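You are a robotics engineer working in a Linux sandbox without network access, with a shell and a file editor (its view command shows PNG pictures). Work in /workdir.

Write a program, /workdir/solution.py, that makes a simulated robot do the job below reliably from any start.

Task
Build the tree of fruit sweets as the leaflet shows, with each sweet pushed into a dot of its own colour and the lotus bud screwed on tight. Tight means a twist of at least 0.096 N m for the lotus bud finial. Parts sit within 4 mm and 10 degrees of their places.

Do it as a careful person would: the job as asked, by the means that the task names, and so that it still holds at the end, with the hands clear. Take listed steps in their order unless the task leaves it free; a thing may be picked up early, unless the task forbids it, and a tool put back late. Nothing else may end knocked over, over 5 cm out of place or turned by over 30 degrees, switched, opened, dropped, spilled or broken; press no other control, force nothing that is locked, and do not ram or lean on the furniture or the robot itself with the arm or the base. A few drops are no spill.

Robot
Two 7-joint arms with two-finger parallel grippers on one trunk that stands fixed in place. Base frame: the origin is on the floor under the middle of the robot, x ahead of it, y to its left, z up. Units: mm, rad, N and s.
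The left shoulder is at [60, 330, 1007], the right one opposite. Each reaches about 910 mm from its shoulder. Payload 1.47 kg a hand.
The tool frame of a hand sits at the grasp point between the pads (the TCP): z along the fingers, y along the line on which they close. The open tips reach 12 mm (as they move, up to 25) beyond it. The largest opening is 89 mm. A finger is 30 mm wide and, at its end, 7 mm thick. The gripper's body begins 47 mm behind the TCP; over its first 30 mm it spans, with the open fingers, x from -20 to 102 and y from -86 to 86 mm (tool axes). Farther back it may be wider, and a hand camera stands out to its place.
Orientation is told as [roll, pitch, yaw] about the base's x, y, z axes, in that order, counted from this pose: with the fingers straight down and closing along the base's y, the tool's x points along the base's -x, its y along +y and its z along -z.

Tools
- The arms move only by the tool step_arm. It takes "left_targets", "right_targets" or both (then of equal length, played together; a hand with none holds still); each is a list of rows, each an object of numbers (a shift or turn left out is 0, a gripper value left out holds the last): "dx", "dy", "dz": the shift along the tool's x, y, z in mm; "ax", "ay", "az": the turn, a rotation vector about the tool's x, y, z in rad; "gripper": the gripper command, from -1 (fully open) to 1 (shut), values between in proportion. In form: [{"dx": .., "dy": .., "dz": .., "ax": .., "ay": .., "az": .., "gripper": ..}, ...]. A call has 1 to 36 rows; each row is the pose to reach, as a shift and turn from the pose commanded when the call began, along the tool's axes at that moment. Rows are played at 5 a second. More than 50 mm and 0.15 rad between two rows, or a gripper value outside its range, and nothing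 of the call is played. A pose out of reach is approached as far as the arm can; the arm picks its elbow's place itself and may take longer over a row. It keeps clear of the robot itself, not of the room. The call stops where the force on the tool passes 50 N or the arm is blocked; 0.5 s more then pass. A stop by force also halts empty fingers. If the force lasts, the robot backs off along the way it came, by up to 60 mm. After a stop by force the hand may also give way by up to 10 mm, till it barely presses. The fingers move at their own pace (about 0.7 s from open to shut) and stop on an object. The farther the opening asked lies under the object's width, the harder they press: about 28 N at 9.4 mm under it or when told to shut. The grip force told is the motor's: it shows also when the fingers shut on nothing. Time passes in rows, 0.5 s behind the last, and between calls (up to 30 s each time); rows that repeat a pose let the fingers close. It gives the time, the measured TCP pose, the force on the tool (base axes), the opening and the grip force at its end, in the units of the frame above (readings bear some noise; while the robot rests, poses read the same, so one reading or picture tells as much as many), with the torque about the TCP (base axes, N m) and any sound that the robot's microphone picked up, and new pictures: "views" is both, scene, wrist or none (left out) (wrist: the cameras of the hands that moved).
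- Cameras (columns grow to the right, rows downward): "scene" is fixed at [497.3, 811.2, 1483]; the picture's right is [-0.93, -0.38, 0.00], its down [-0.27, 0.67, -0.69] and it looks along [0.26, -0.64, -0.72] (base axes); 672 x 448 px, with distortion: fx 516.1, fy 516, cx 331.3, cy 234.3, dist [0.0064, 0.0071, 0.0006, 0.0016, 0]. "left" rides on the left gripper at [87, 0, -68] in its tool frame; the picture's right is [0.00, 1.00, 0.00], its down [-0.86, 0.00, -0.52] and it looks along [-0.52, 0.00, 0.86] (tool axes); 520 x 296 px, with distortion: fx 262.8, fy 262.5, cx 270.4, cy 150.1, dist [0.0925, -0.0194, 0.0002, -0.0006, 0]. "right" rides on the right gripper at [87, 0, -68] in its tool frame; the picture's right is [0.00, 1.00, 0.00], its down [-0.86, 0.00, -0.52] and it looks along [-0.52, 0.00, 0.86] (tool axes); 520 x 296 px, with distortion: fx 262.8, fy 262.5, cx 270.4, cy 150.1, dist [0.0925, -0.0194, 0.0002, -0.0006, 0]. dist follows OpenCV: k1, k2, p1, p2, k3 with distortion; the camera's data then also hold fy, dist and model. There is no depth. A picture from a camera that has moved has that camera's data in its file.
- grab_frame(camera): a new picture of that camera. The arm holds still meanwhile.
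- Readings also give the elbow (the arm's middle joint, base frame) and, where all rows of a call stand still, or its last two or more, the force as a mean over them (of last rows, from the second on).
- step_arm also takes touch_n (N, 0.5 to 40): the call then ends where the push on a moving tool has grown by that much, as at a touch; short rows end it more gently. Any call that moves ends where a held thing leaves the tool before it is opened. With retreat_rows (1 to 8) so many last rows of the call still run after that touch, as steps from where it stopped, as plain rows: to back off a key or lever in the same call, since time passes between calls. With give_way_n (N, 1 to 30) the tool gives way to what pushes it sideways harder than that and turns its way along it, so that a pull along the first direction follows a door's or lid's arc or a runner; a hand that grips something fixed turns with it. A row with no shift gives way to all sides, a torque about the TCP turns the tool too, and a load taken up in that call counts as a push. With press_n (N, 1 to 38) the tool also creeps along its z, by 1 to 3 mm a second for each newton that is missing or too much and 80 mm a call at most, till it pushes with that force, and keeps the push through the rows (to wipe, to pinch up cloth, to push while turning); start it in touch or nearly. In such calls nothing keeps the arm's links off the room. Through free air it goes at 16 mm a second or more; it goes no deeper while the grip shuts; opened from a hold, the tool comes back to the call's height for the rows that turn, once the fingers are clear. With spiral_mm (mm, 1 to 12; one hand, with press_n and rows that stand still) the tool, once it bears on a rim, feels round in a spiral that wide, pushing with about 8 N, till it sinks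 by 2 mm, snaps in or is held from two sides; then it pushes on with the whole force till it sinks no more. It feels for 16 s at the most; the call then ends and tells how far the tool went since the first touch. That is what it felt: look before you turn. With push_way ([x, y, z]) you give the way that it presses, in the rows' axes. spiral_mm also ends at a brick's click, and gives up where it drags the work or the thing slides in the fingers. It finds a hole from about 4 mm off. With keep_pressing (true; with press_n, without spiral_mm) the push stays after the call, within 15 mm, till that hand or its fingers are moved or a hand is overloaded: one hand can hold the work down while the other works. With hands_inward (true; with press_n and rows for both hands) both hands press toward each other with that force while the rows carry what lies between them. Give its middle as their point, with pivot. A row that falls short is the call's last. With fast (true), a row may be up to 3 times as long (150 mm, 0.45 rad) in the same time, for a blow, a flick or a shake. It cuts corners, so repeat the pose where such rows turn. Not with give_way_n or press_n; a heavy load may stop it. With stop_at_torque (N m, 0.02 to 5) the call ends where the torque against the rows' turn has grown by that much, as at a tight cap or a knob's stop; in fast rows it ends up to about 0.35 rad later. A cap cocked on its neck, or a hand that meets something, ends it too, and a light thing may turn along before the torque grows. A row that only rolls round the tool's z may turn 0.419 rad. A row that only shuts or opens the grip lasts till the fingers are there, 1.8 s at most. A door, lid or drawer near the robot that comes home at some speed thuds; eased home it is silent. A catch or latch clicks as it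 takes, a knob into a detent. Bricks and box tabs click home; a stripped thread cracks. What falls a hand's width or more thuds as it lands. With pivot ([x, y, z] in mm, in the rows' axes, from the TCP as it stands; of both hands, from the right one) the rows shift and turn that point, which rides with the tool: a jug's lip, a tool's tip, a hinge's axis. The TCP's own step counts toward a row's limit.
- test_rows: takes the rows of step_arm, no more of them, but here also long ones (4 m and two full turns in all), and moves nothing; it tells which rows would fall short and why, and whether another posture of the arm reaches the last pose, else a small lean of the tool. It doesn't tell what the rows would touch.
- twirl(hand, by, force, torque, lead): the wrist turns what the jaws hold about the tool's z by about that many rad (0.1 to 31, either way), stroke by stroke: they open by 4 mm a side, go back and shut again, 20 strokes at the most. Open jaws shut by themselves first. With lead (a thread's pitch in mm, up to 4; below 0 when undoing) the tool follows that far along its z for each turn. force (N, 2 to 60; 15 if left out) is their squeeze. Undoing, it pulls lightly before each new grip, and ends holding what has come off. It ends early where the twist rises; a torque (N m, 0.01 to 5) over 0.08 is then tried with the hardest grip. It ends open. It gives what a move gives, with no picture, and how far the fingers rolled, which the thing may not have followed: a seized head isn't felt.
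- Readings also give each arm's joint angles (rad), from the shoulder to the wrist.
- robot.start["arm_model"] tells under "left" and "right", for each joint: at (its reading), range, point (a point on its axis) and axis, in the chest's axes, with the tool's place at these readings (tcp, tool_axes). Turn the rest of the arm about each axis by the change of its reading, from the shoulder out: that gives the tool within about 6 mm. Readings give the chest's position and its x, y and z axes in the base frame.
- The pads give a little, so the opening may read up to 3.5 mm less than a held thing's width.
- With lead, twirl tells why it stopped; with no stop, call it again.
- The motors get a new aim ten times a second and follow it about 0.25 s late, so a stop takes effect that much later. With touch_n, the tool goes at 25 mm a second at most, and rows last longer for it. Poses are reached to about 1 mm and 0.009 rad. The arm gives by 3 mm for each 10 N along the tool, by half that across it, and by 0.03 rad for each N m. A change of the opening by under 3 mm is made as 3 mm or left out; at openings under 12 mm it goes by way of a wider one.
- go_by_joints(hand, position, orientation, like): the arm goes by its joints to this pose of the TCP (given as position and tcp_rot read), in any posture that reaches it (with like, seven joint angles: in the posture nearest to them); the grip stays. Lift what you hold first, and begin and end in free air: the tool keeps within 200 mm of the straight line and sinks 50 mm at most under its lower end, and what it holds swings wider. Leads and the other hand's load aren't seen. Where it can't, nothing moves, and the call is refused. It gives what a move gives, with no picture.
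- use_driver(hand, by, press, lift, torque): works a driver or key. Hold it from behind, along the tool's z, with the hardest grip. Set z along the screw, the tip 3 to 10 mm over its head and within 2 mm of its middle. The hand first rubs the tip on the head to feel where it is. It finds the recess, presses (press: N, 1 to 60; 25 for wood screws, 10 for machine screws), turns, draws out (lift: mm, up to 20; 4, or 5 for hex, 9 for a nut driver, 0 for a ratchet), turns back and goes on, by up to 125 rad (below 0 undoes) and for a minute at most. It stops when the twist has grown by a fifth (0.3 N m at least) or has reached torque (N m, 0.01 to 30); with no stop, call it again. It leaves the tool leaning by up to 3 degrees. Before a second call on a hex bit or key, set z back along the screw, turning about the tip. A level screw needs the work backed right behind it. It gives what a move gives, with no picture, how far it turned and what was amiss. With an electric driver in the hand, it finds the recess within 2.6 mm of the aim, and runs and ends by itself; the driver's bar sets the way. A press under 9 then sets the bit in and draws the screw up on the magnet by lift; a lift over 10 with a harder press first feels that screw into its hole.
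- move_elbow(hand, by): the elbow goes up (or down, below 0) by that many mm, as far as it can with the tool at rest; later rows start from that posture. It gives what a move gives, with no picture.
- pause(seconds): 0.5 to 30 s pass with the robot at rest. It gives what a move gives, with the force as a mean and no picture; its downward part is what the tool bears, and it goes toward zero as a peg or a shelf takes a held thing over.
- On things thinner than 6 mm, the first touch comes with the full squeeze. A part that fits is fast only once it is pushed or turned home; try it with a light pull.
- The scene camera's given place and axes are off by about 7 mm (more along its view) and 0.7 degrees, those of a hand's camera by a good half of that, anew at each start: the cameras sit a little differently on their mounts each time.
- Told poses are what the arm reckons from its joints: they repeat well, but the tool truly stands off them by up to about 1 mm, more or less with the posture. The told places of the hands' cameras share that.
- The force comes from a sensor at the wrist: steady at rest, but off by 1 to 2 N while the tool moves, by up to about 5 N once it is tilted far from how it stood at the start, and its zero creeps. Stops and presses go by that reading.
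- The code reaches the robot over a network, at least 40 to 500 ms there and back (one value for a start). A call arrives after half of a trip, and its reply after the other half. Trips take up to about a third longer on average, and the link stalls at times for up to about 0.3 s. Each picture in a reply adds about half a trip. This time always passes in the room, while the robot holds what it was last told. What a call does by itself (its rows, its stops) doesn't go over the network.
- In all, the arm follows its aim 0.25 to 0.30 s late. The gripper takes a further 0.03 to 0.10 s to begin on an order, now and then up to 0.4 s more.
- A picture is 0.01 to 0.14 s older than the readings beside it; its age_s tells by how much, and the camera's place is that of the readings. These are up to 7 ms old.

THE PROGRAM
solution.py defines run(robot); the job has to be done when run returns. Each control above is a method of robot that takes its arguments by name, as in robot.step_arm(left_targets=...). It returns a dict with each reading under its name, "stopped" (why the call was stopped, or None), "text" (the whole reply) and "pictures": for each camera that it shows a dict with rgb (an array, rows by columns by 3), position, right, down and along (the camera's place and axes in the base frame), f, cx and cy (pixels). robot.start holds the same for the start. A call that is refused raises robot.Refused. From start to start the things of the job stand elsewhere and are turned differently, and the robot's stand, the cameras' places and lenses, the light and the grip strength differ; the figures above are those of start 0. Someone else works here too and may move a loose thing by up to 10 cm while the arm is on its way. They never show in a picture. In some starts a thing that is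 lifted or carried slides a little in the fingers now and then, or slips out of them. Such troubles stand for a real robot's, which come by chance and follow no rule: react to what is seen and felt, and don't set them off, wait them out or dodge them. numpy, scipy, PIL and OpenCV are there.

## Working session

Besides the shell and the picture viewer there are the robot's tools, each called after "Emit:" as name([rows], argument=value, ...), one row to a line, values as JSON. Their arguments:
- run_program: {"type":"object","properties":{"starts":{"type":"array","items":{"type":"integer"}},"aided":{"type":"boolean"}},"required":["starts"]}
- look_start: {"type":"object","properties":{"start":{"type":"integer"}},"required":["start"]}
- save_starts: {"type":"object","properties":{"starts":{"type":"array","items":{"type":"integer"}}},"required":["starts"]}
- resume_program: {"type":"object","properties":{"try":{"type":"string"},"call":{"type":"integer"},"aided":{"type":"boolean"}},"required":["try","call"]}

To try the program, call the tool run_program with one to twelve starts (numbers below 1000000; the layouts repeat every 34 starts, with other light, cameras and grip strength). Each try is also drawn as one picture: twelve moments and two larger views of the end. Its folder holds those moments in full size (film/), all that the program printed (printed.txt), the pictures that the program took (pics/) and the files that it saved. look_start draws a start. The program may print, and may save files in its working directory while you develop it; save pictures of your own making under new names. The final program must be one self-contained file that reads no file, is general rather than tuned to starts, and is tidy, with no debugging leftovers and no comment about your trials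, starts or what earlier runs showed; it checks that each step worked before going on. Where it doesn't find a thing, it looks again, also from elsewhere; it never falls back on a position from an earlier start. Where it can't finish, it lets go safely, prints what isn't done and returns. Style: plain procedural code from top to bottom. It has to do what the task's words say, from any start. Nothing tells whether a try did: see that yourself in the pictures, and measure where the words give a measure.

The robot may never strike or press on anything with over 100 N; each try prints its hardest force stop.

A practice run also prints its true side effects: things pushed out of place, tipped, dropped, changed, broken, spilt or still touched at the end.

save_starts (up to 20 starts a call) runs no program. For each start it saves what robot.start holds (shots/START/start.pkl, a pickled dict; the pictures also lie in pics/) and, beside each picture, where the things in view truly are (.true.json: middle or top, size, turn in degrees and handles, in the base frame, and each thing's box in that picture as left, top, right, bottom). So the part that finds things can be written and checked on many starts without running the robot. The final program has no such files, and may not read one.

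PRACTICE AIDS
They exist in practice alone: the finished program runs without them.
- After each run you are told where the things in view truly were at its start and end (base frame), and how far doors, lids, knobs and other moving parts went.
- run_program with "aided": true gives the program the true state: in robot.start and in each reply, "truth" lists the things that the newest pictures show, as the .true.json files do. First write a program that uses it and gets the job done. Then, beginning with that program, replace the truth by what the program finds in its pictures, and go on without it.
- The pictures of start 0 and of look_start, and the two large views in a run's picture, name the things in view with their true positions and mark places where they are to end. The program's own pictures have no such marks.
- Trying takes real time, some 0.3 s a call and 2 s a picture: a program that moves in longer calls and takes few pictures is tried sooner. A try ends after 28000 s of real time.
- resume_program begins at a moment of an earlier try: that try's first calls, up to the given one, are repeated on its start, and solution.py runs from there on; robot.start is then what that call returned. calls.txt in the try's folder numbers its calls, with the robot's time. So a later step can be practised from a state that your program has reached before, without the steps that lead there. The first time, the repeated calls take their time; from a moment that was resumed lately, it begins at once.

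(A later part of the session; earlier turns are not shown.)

View /workdir/v/a.png

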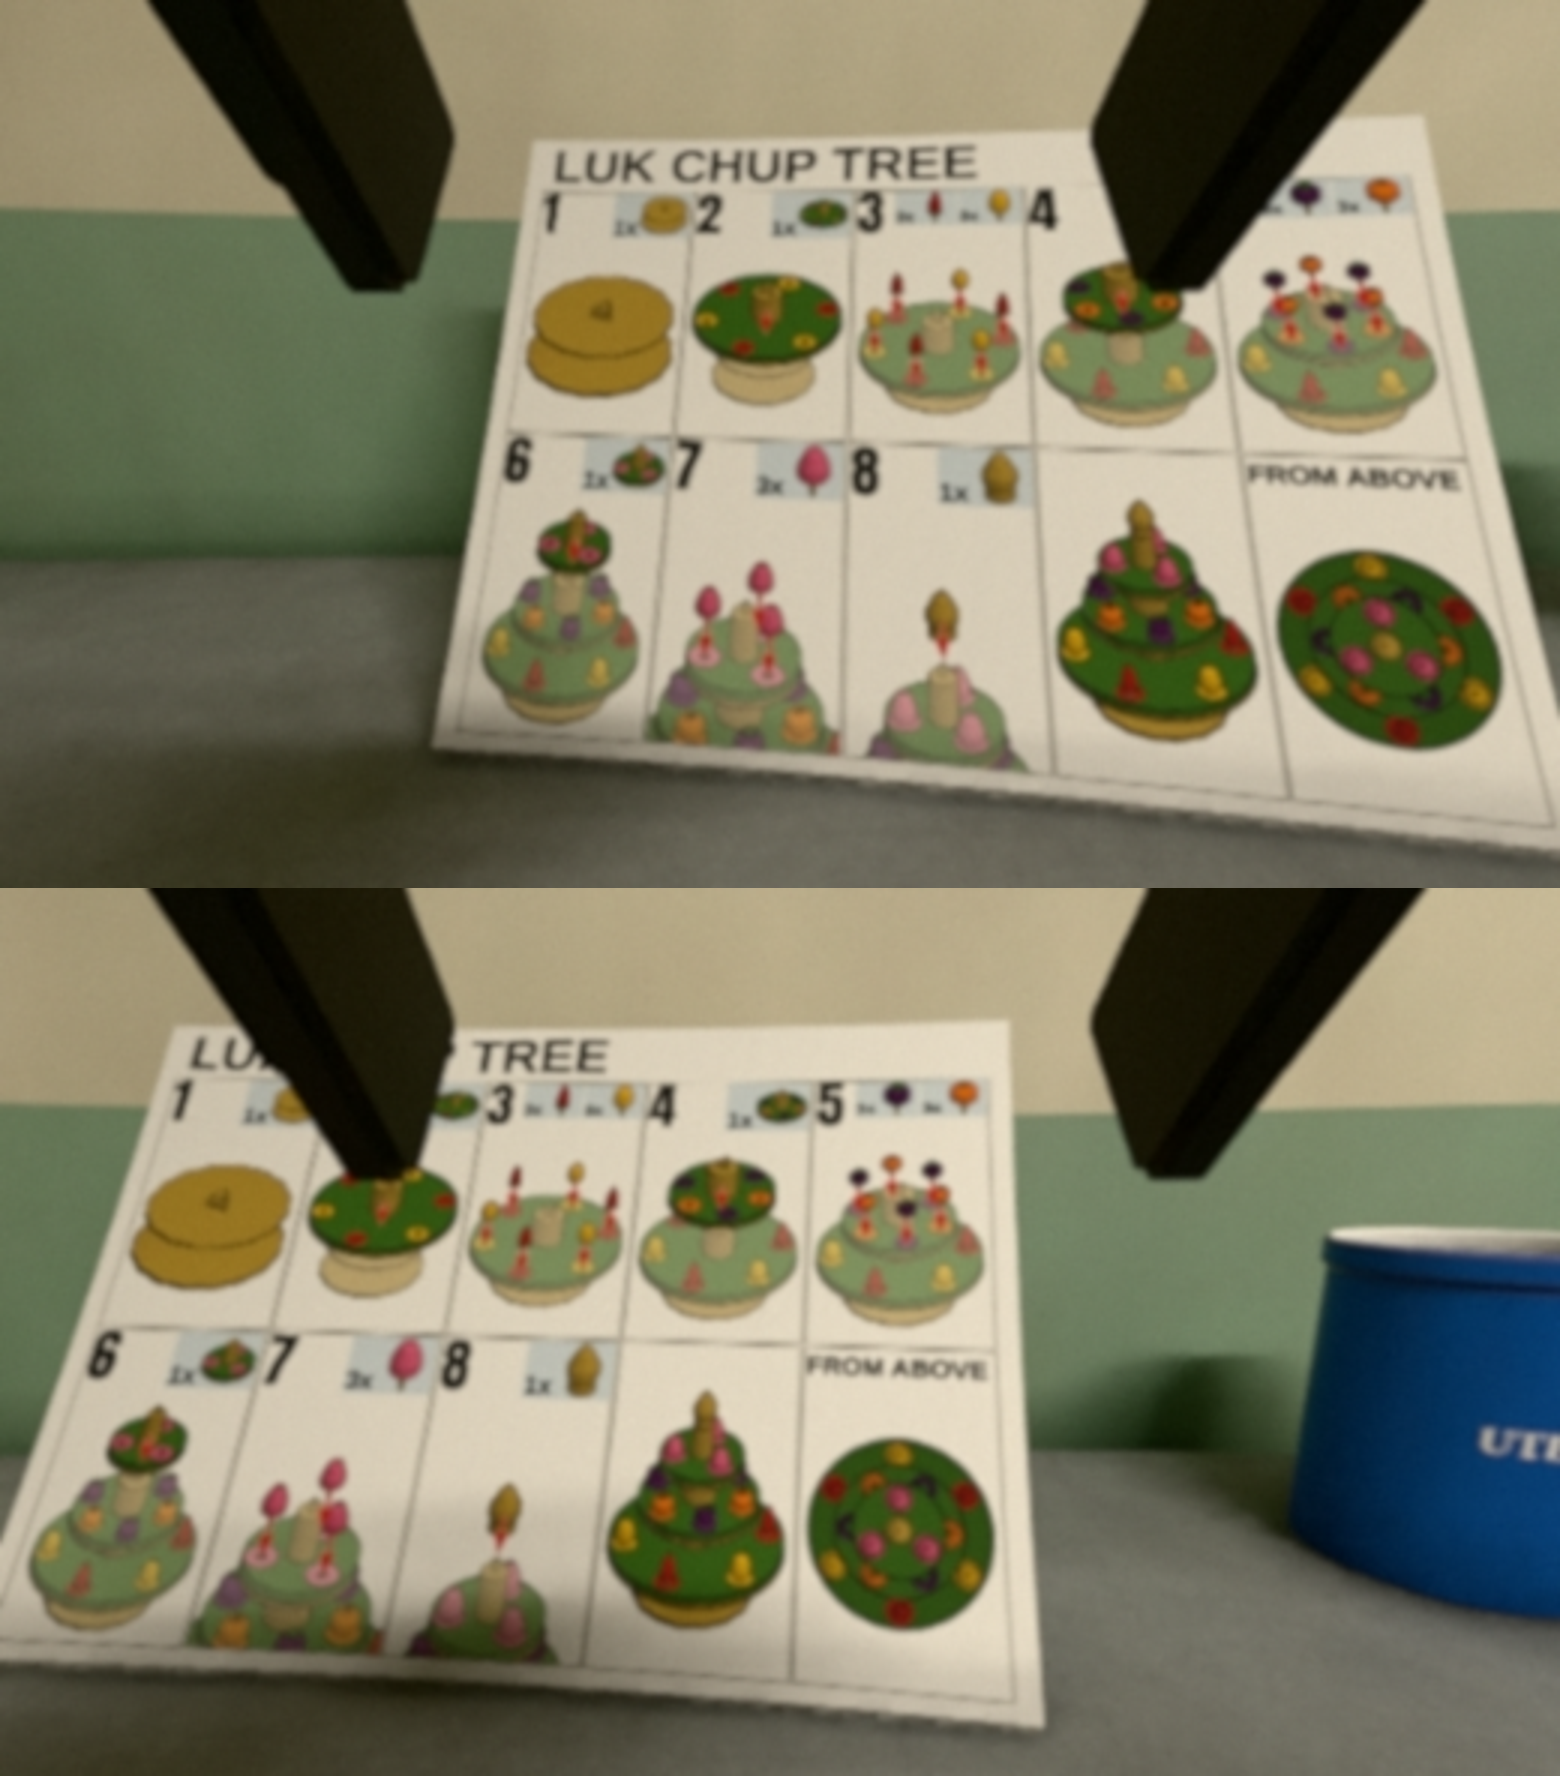

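View /workdir/v/b.png

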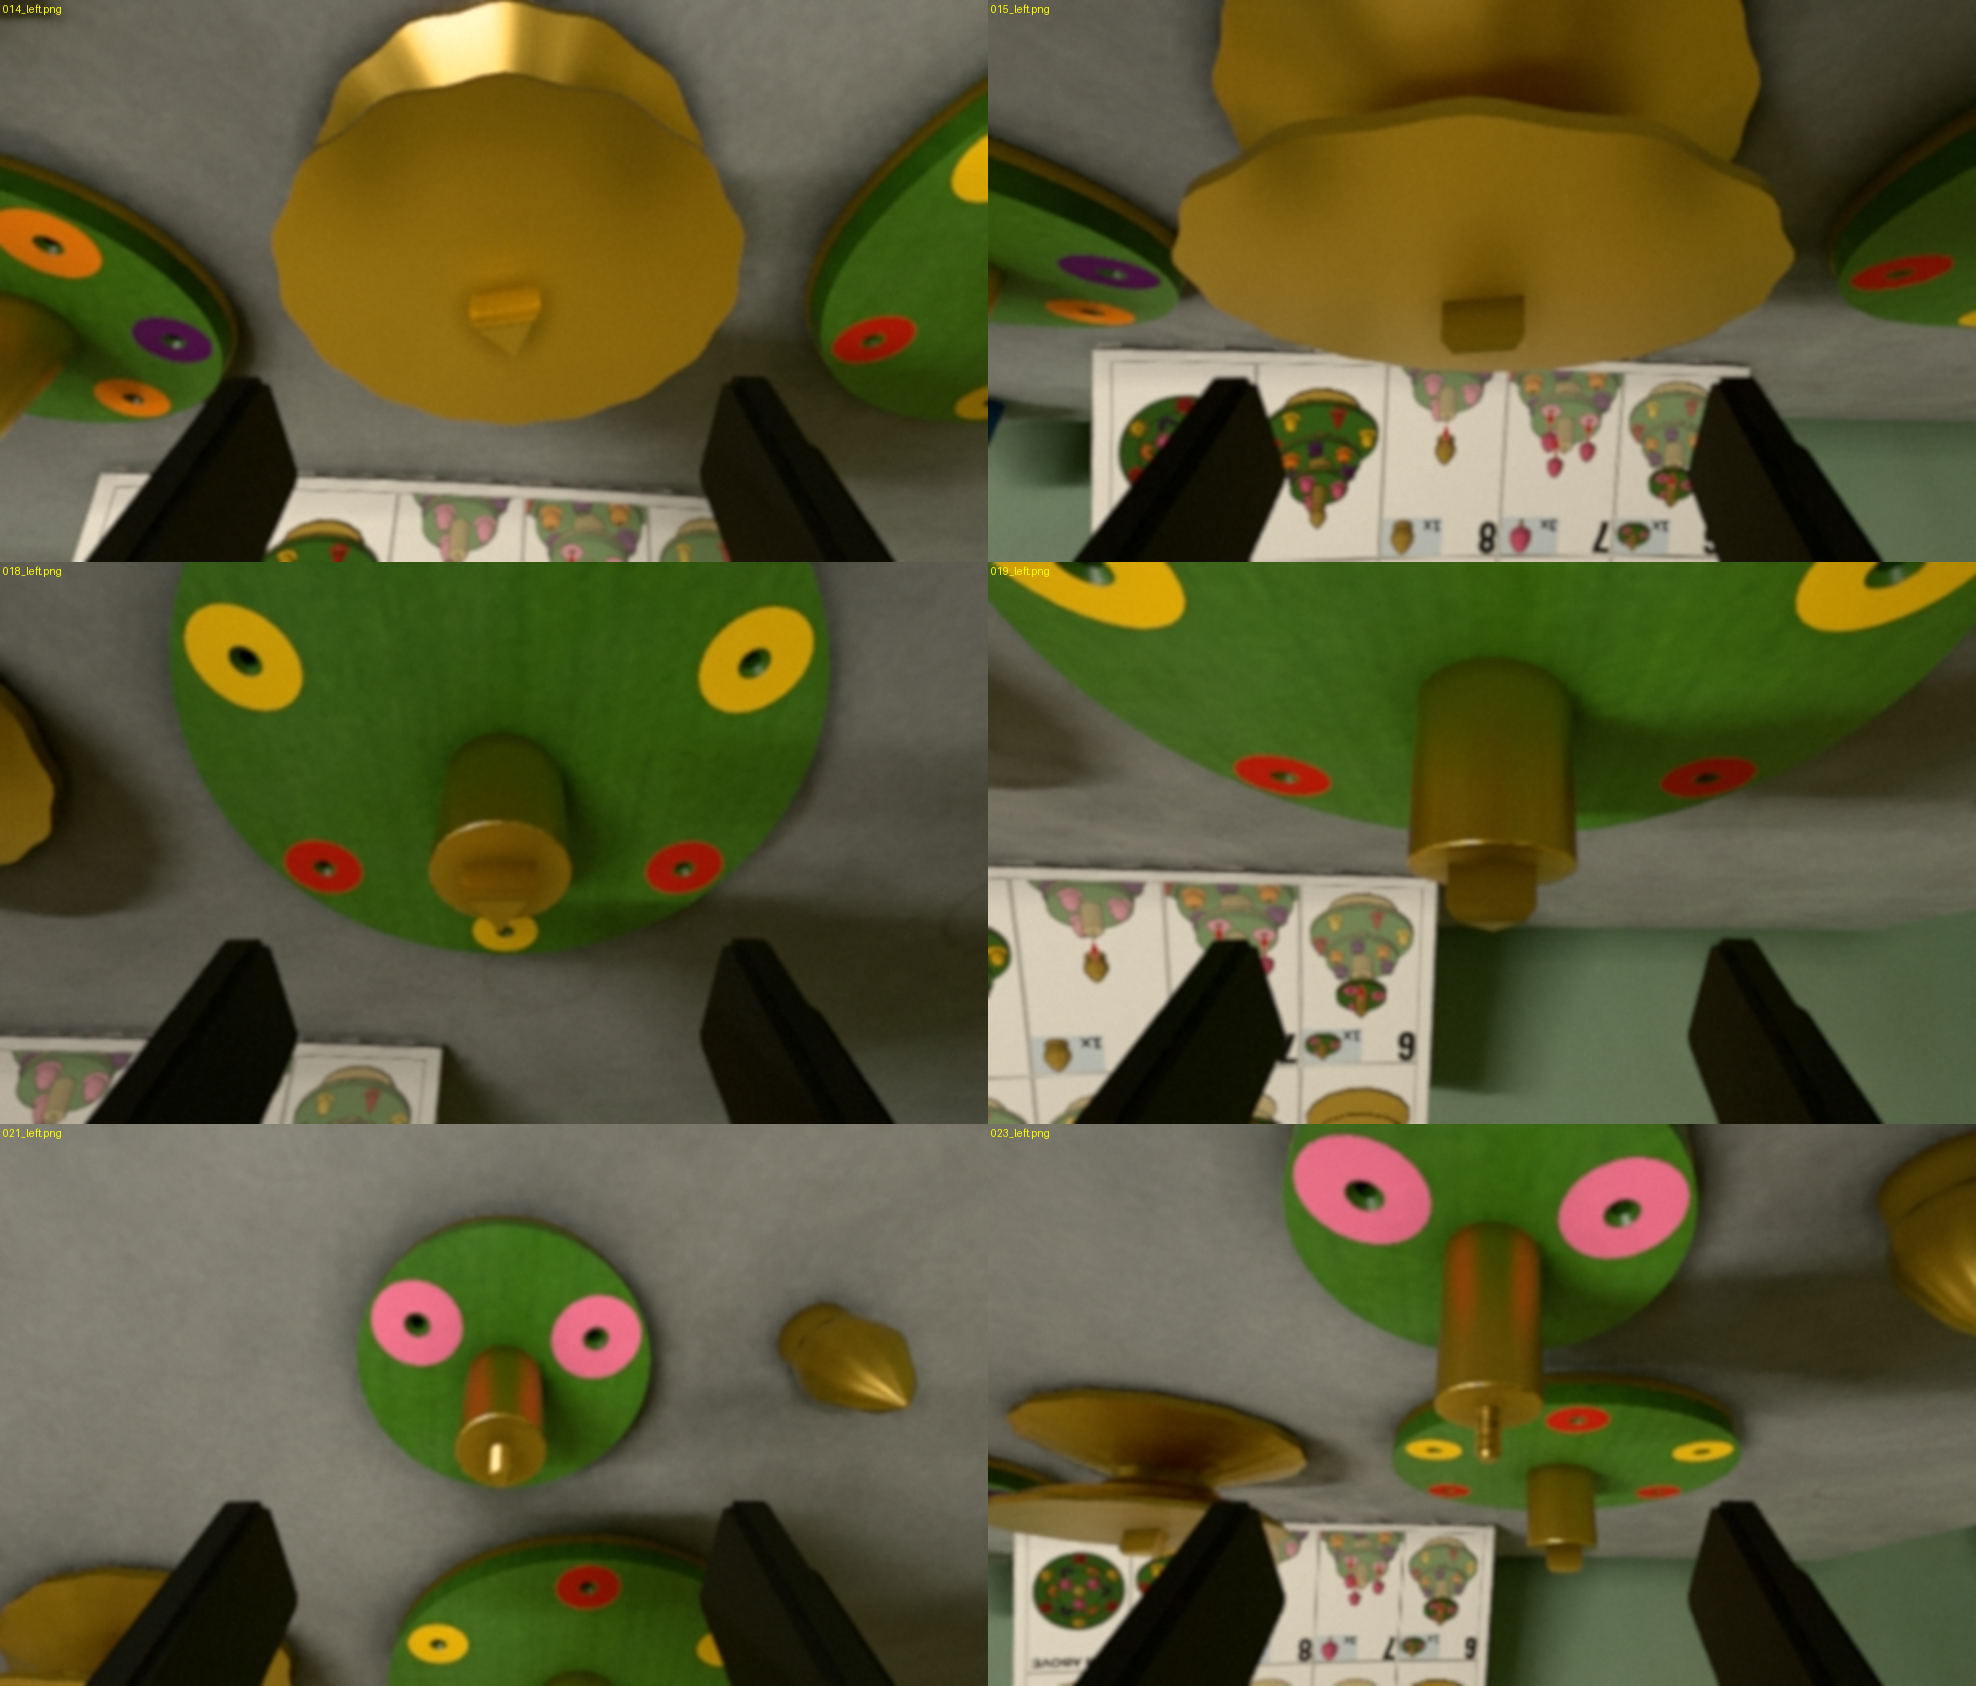

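View /workdir/v/c.png

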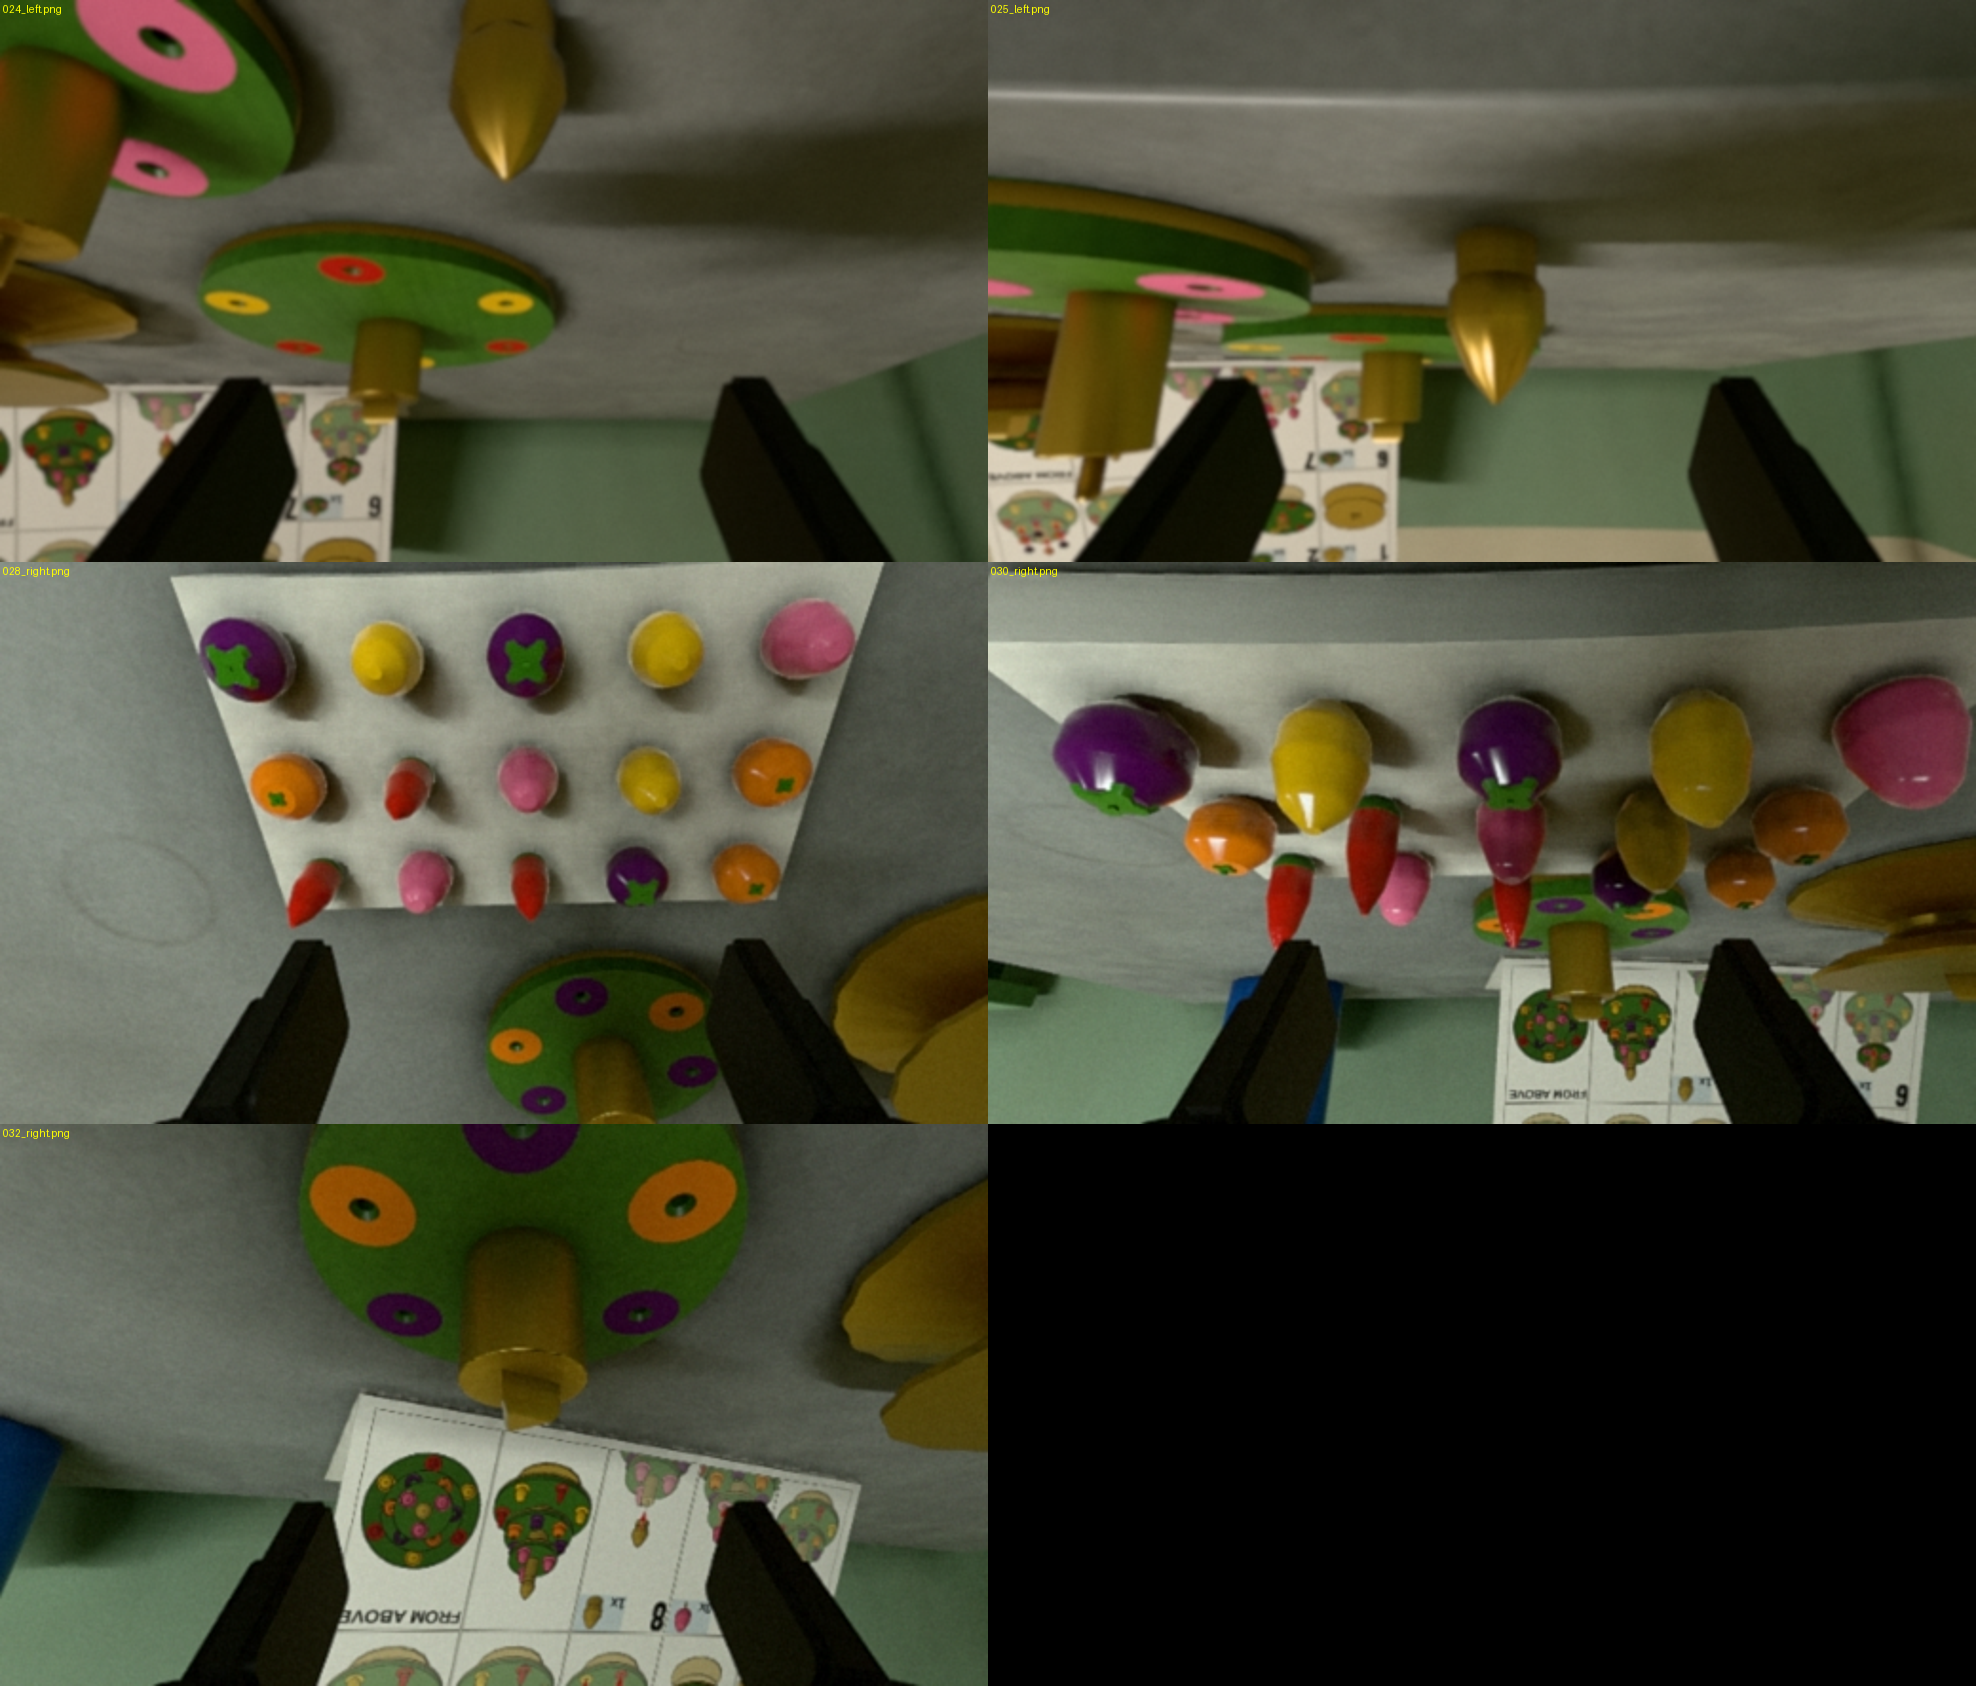

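```bash
cd /workdir; cat > dev/cam.py <<'EOF'
import numpy as np, cv2, pickle
from scipy.spatial.transform import Rotation as Rot
from scipy.optimize import least_squares
def cam(pic,corr=np.zeros(6)):
    A=np.array([pic['right'],pic['down'],pic['along']],float).T
    U,_,V=np.linalg.svd(A);A=U@V
    return dict(p=np.array(pic['position'])+A@corr[:3],A=A@Rot.from_rotvec(corr[3:]).as_matrix(),K=np.array([[pic['f'],0,pic['cx']],[0,pic['fy'],pic['cy']],[0,0,1]]),d=np.array(pic['dist'],float))
def proj(c,P):
    q=(np.asarray(P,float)-c['p'])@c['A']
    x=q[...,0]/q[...,2];y=q[...,1]/q[...,2];r2=x*x+y*y;k1,k2,p1,p2,k3=c['d']
    g=1+k1*r2+k2*r2*r2+k3*r2**3
    return np.stack([c['K'][0,0]*(x*g+2*p1*x*y+p2*(r2+2*x*x))+c['K'][0,2],c['K'][1,1]*(y*g+p1*(r2+2*y*y)+2*p2*x*y)+c['K'][1,2]],-1)
def rays(c,uv):
    n=cv2.undistortPointsIter(np.asarray(uv,float).reshape(-1,1,2),c['K'],c['d'],None,None,(3,30,1e-9)).reshape(-1,2)
    return np.c_[n,np.ones(len(n))]@c['A'].T
def onz(c,uv,z):
    d=rays(c,uv);return c['p']+d*((z-c['p'][2])/d[:,2])[:,None]
def onx(c,uv,x):
    d=rays(c,uv);return c['p']+d*((x-c['p'][0])/d[:,0])[:,None]
EOF
cat > dev/m1.py <<'EOF'
import sys;sys.path.insert(0,'dev')
from cam import *
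L=pickle.load(open('runs/004_start0/log.pkl','rb'))
P=[(t,r['pictures']) for t,r in L if r.get('pictures')]
for t,p in P: print(t,list(p))
left=[(t,p['left']) for t,p in P if 'left' in p]
# dot outlines: non-green saturated blobs near predicted places
def dots(c,rgb,cen,R,z,n,a0):
    out=[]
    f=rgb.astype(float)
    g=(f[...,1]-f[...,0])/(f.sum(-1)+30)
    for k in range(n):
        a=a0+2*np.pi*k/n; C=np.array([cen[0]+R*np.cos(a),cen[1]+R*np.sin(a),z])
        for it in range(3):
            th=np.linspace(0,2*np.pi,48,endpoint=False); rr=np.linspace(6,21,76)
            Q=C+np.stack([np.cos(th)[:,None]*rr,np.sin(th)[:,None]*rr,0*th[:,None]*rr],-1)
            uv=proj(c,Q).astype(np.float32)
            if ((Q-c['p'])@c['A'])[...,2].min()<20 or uv.min()<1 or uv[...,0].max()>518 or uv[...,1].max()>294: C=None;break
            s=cv2.remap(f[...,0].astype(np.float32),uv[...,0],uv[...,1],cv2.INTER_LINEAR)
            d=-np.gradient(cv2.GaussianBlur(s,(9,1),2),axis=1); i=d.argmax(1)
            E=Q[np.arange(48),i]
            r=least_squares(lambda x:np.hypot(E[:,0]-x[0],E[:,1]-x[1])-x[2],[C[0],C[1],13],loss='cauchy',f_scale=.3)
            C=np.array([r.x[0],r.x[1],z])
        if C is not None and np.median(abs(r.fun))<.3 and np.percentile(abs(r.fun),80)<.6: out.append((k,proj(c,C),proj(c,E),r.x[2]))
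    return out
obs=[]
for t,p in left:
    c=cam(p)
    for j,(cen,R,n,a0) in enumerate([((779,398),82,6,0),((589,361),33,3,np.radians(-5)),((808,-13),52,6,np.radians(-11+30))]):
        o=dots(c,p['rgb'],cen,R,738,n,a0)
        print(t,j,[(k,round(r,1)) for k,_,_,r in o])
        obs+=[(p,j,k,n,uv,E) for k,uv,E,r in o]
def res(x):
    o=[]
    for p,j,k,n,uv,E in obs:
        t=x[7+4*j:11+4*j];a=t[2]+2*np.pi*k/n
        o+=list(proj(cam(p,x[:6]),[t[0]+t[3]*np.cos(a),t[1]+t[3]*np.sin(a),x[6]])-uv)
    return np.r_[o,x[:3]/3*.3,x[3:6]/.006*.3]
r=least_squares(res,[0]*6+[738,779,398,0,82,589,361,-.09,33,808,-13,.33,52],loss='soft_l1')
np.set_printoptions(suppress=True,precision=3)
print(r.x,np.std(r.fun)); print(r.fun)
np.save('dev/corr0.npy',r.x[:6])
for p,j,k,n,uv,E in obs:
    Q=onz(cam(p,r.x[:6]),E,r.x[6]); print(j,k,np.median(np.linalg.norm(Q-onz(cam(p,r.x[:6]),uv,r.x[6]),axis=1)).round(2),end='; ')
EOF
python3 dev/m1.py
```

```text
 ['scene', 'right', 'left']
leaflet ['scene', 'left']
leaflet ['left']
leaflet ['left']
leaflet ['left']
ped ['left']
ped ['left']
large ['left']
large ['left']
small ['left']
small ['left']
bud ['left']
bud ['left']
tray ['right']
tray ['right']
medium ['right']
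 0 []
 1 [(1, np.float64(15.1))]
 2 []
leaflet 0 []
leaflet 1 []
leaflet 2 [(0, np.float64(14.7))]
leaflet 0 []
leaflet 1 []
leaflet 2 []
leaflet 0 []
leaflet 1 []
leaflet 2 []
leaflet 0 []
leaflet 1 []
leaflet 2 []
ped 0 [(5, np.float64(15.0))]
ped 1 []
ped 2 [(0, np.float64(14.6))]
ped 0 []
ped 1 []
ped 2 []
large 0 [(1, np.float64(15.0)), (2, np.float64(14.8)), (4, np.float64(14.6)), (5, np.float64(14.9))]
large 1 []
large 2 []
large 0 []
large 1 []
large 2 []
small 0 [(3, np.float64(15.1)), (4, np.float64(14.9))]
small 1 [(1, np.float64(14.9)), (2, np.float64(14.8))]
small 2 []
small 0 []
small 1 []
small 2 []
bud 0 []
bud 1 []
bud 2 []
bud 0 []
bud 1 []
bud 2 []
[  0.099   0.005   5.368  -0.008  -0.002  -0.001 734.779 777.577 393.56
  -0.004  81.972 586.862 356.757  -0.084  34.069 807.763 -12.204   0.236
  50.099] 0.16958167941262484
[-0.239  0.078  0.08   0.075 -0.07   0.295 -0.054 -0.061  0.008 -0.091
 -0.089 -0.019 -0.161 -0.004  0.016 -0.073  0.134 -0.026  0.393 -0.035
  0.088 -0.037 -0.    -0.     0.01   0.     0.537 -0.395 -0.109 -0.058]
1 1 15.13; 2 0 14.88; 0 5 15.1; 2 0 14.84; 0 1 15.07; 0 2 14.75; 0 4 14.65; 0 5 15.08; 0 3 15.2; 0 4 14.99; 1 1 14.79; 1 2 14.75; 
```

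```bash
cd /workdir; cat > dev/m2.py <<'EOF'
import sys;sys.path.insert(0,'dev')
from cam import *
np.set_printoptions(suppress=True,precision=1)
# top-down mosaics on the table plane
ims=[]
for s in [0,14,16,21,31,12]:
    d=pickle.load(open(f'shots/{s}/start.pkl','rb'))
    X,Y=np.meshgrid(np.arange(1300,450,-3.),np.arange(900,-900,-3.),indexing='ij')
    G=np.stack([X,Y,0*X+720],-1)
    row=[]
    for n in ['scene','right','left']:
        c=cam(d['pictures'][n]); uv=proj(c,G).astype(np.float32)
        im=cv2.remap(d['pictures'][n]['rgb'],uv[...,0],uv[...,1],cv2.INTER_LINEAR)
        for y in range(-800,900,200): cv2.line(im,(int((900-y)/3),0),(int((900-y)/3),20),(255,0,0) if y==0 else (255,255,0)); cv2.putText(im,str(y),(int((900-y)/3),30),0,.3,(255,255,0))
        for x in range(500,1300,100): cv2.line(im,(0,int((1300-x)/3)),(20,int((1300-x)/3)),(255,255,0)); cv2.putText(im,str(x),(20,int((1300-x)/3)),0,.3,(255,255,0))
        row.append(im)
    ims.append(np.hstack(row))
cv2.imwrite('v/a.png',np.vstack(ims)[...,::-1])
EOF
python3 dev/m2.py
```

```text
(no output)
```

View /workdir/v/a.png

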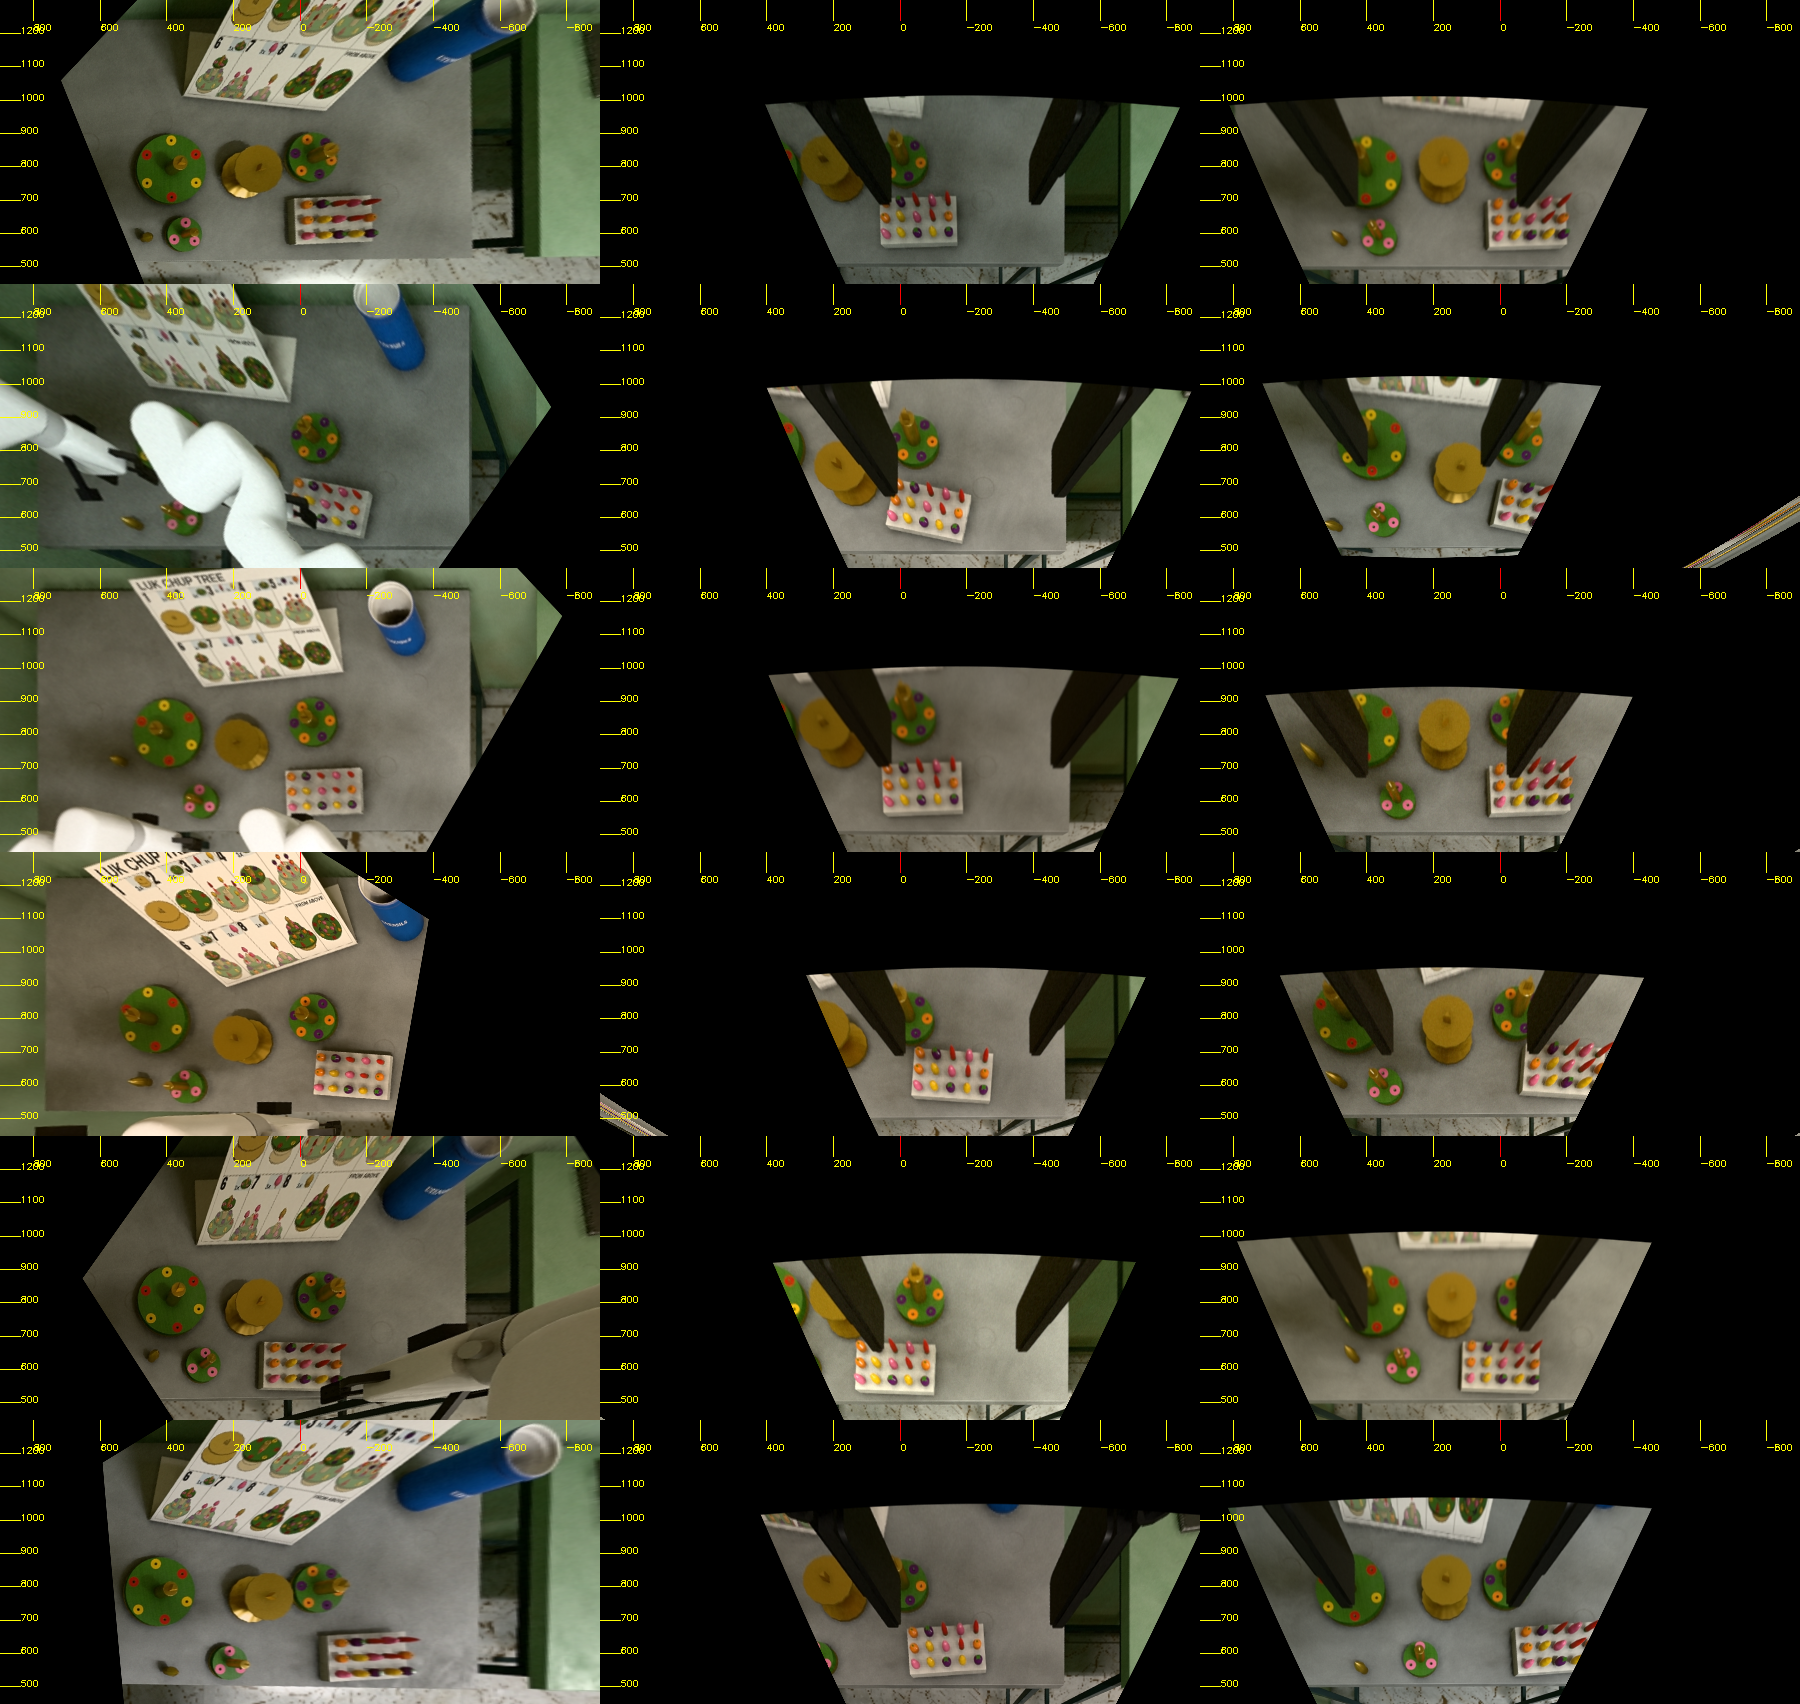

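```bash
cd /workdir; cat > dev/base.py <<'EOF'
import numpy as np, cv2, pickle, os, time
from scipy.spatial.transform import Rotation as Rot
np.set_printoptions(suppress=True,precision=2,linewidth=200)
R0=np.diag([-1.,1,-1])
LOG=[]
PI=np.pi
class S: pass
def rot(yaw=0.,tilt=0.):
    return Rot.from_euler('z',yaw).as_matrix()@Rot.from_euler('y',-tilt).as_matrix()@R0
def pose(r,h):
    return np.array(r[h+'_position'],float),Rot.from_euler('xyz',r[h+'_tcp_rot']).as_matrix()@R0
def begin(robot):
    S.robot=robot; note(robot.start,'start'); S.cmd={h:pose(robot.start,h) for h in('left','right')}
def note(r,tag=''):
    S.last=r; LOG.append((tag,r)); return r
def rows_to(h,p,R,step=45.,turn=0.14,grip=None,n=None):
    p0,Ra=S.cmd[h]
    d=Ra.T@(np.array(p,float)-p0); w=Rot.from_matrix(Ra.T@R).as_rotvec()
    n=n or max(1,int(np.ceil(max(np.linalg.norm(d)/step,np.linalg.norm(w)/turn))))
    rows=[]
    for i in range(1,n+1):
        a=d*i/n;b=w*i/n
        row=dict(dx=a[0],dy=a[1],dz=a[2],ax=b[0],ay=b[1],az=b[2])
        row={k:float(v) for k,v in row.items()}
        if grip is not None: row['gripper']=float(grip)
        rows.append(row)
    return rows
def show(tag,h,r,p=None,R=None):
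    q,Q=pose(r,h)
    extra=[l for l in r['text'].split('\n') if not l.startswith(('left_','right_','time','chest','left joints','right joints','pictures'))]
    print(f"{r['time']:.1f}",tag,h[0],q,'err',None if p is None else q-p,None if R is None else Rot.from_matrix(Q@R.T).as_rotvec()*1000,'F',r[h+'_force'],'T',r[h+'_ft_torque'],'w',r[h+'_gripper_width'],r[h+'_grasp_force'],r['stopped'],[e[:300] for e in extra if not e.startswith('truth')])
def go(h,p=None,R=None,tag='',views='none',step=45.,grip=None,n=None,hold=0,**kw):
    p=S.cmd[h][0] if p is None else np.array(p,float); R=S.cmd[h][1] if R is None else R
    rows=rows_to(h,p,R,step=step,grip=grip,n=n); rows+=[rows[-1]]*hold
    r=note(S.robot.step_arm(**{h+'_targets':rows},views=views,**kw),tag)
    show(tag,h,r,p,R)
    S.cmd[h]=pose(r,h) if r['stopped'] or 'press_n' in kw or 'give_way_n' in kw else (p,R)
    return r
def by(h,d,**kw): return go(h,S.cmd[h][0]+d,**kw)
def G(w): return 1-2*w/89.
def grip(h,w,tag='grip',**kw): return go(h,grip=G(w),tag=tag,**kw)
def pause(h,t=1,tag='pause'):
    r=note(S.robot.pause(seconds=t),tag); show(tag,h,r); return r
def tr(name,r=None):
    for t,x in ([(0,r)] if r else reversed(LOG)):
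        o=[t for t in x.get('truth') or [] if name in t['name']]
        if o: return o
def dump():
    pickle.dump(LOG,open('log.pkl','wb'))
EOF
cat > dev/e2.py <<'EOF'
def run(robot):
    begin(robot)
    try:
        L='left'
        go(L,(600,250,950),rot(1.6,0))
        go(L,(640,250,900),rot(PI,0),'flip','wrist')
        for p,y,t in [((640,361,830),PI,0),((600,361,830),PI/2,0),((600,361,830),PI*1.5-.2,0),((600,361,830),PI,-.4),((760,398,850),PI,-.3),((700,398,850),PI,0),((730,398,860),PI-.7,-.3),((730,398,860),PI+.7,-.3)]:
            go(L,p,rot(y,t),'cal','wrist')
        go(L,(762,177,850),rot(PI+.21,-.15),'ped','wrist')
        go(L,(762,177,820),None,'ped','wrist',grip=G(40))
        # finger tips onto the plate
        go(L,(762,177,790),None,'touch',touch_n=3)
        pause(L)
        by(L,(0,0,0),tag='still')
        by(L,(0,0,4),tag='up',views='wrist')
        grip(L,0,views='wrist')
        by(L,(0,0,15),tag='lift',step=8,views='both'); pause(L)
        by(L,(-150,0,0),tag='carry',views='both')
        by(L,(0,0,-25),tag='down',touch_n=4); pause(L)
        grip(L,50)
        by(L,(0,0,60),tag='up',views='both'); print(tr('pedestal'))
        go(L,(779,398,860),rot(PI,-.2),grip=G(70),views='wrist')
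        go(L,(779,398,772),None,'post',views='wrist')
        grip(L,0,views='wrist')
        by(L,(0,0,85),tag='lift',step=20,views='both'); pause(L); print(tr('large'))
        c=tr('pedestal')[0]; dy=np.radians(c['yaw']+90)
        go(L,(c['centre'][0],c['centre'][1],857),rot(PI+dy,-.2),'over','both'); print(tr('large'))
        by(L,(0,0,-40),tag='down',touch_n=3,views='both'); pause(L); print(tr('large'))
        for i in range(6):
            by(L,(0,0,-2),tag='push',hold=2)
            if S.last['left_force'][2]>30: break
        by(L,(0,0,0),views='both'); print(tr('large'),tr('pedestal'))
        by(L,(0,0,25),tag='lift',step=5,views='both'); pause(L); print(tr('large'),tr('pedestal'))
        by(L,(0,0,-30),tag='down',touch_n=12,views='both'); pause(L)
        grip(L,70)
        by(L,(0,0,70),tag='up',views='both'); print(tr('large'),tr('pedestal'))
    finally: dump()
EOF
cat dev/base.py dev/e2.py > solution.py
```

```text
(no output)
```

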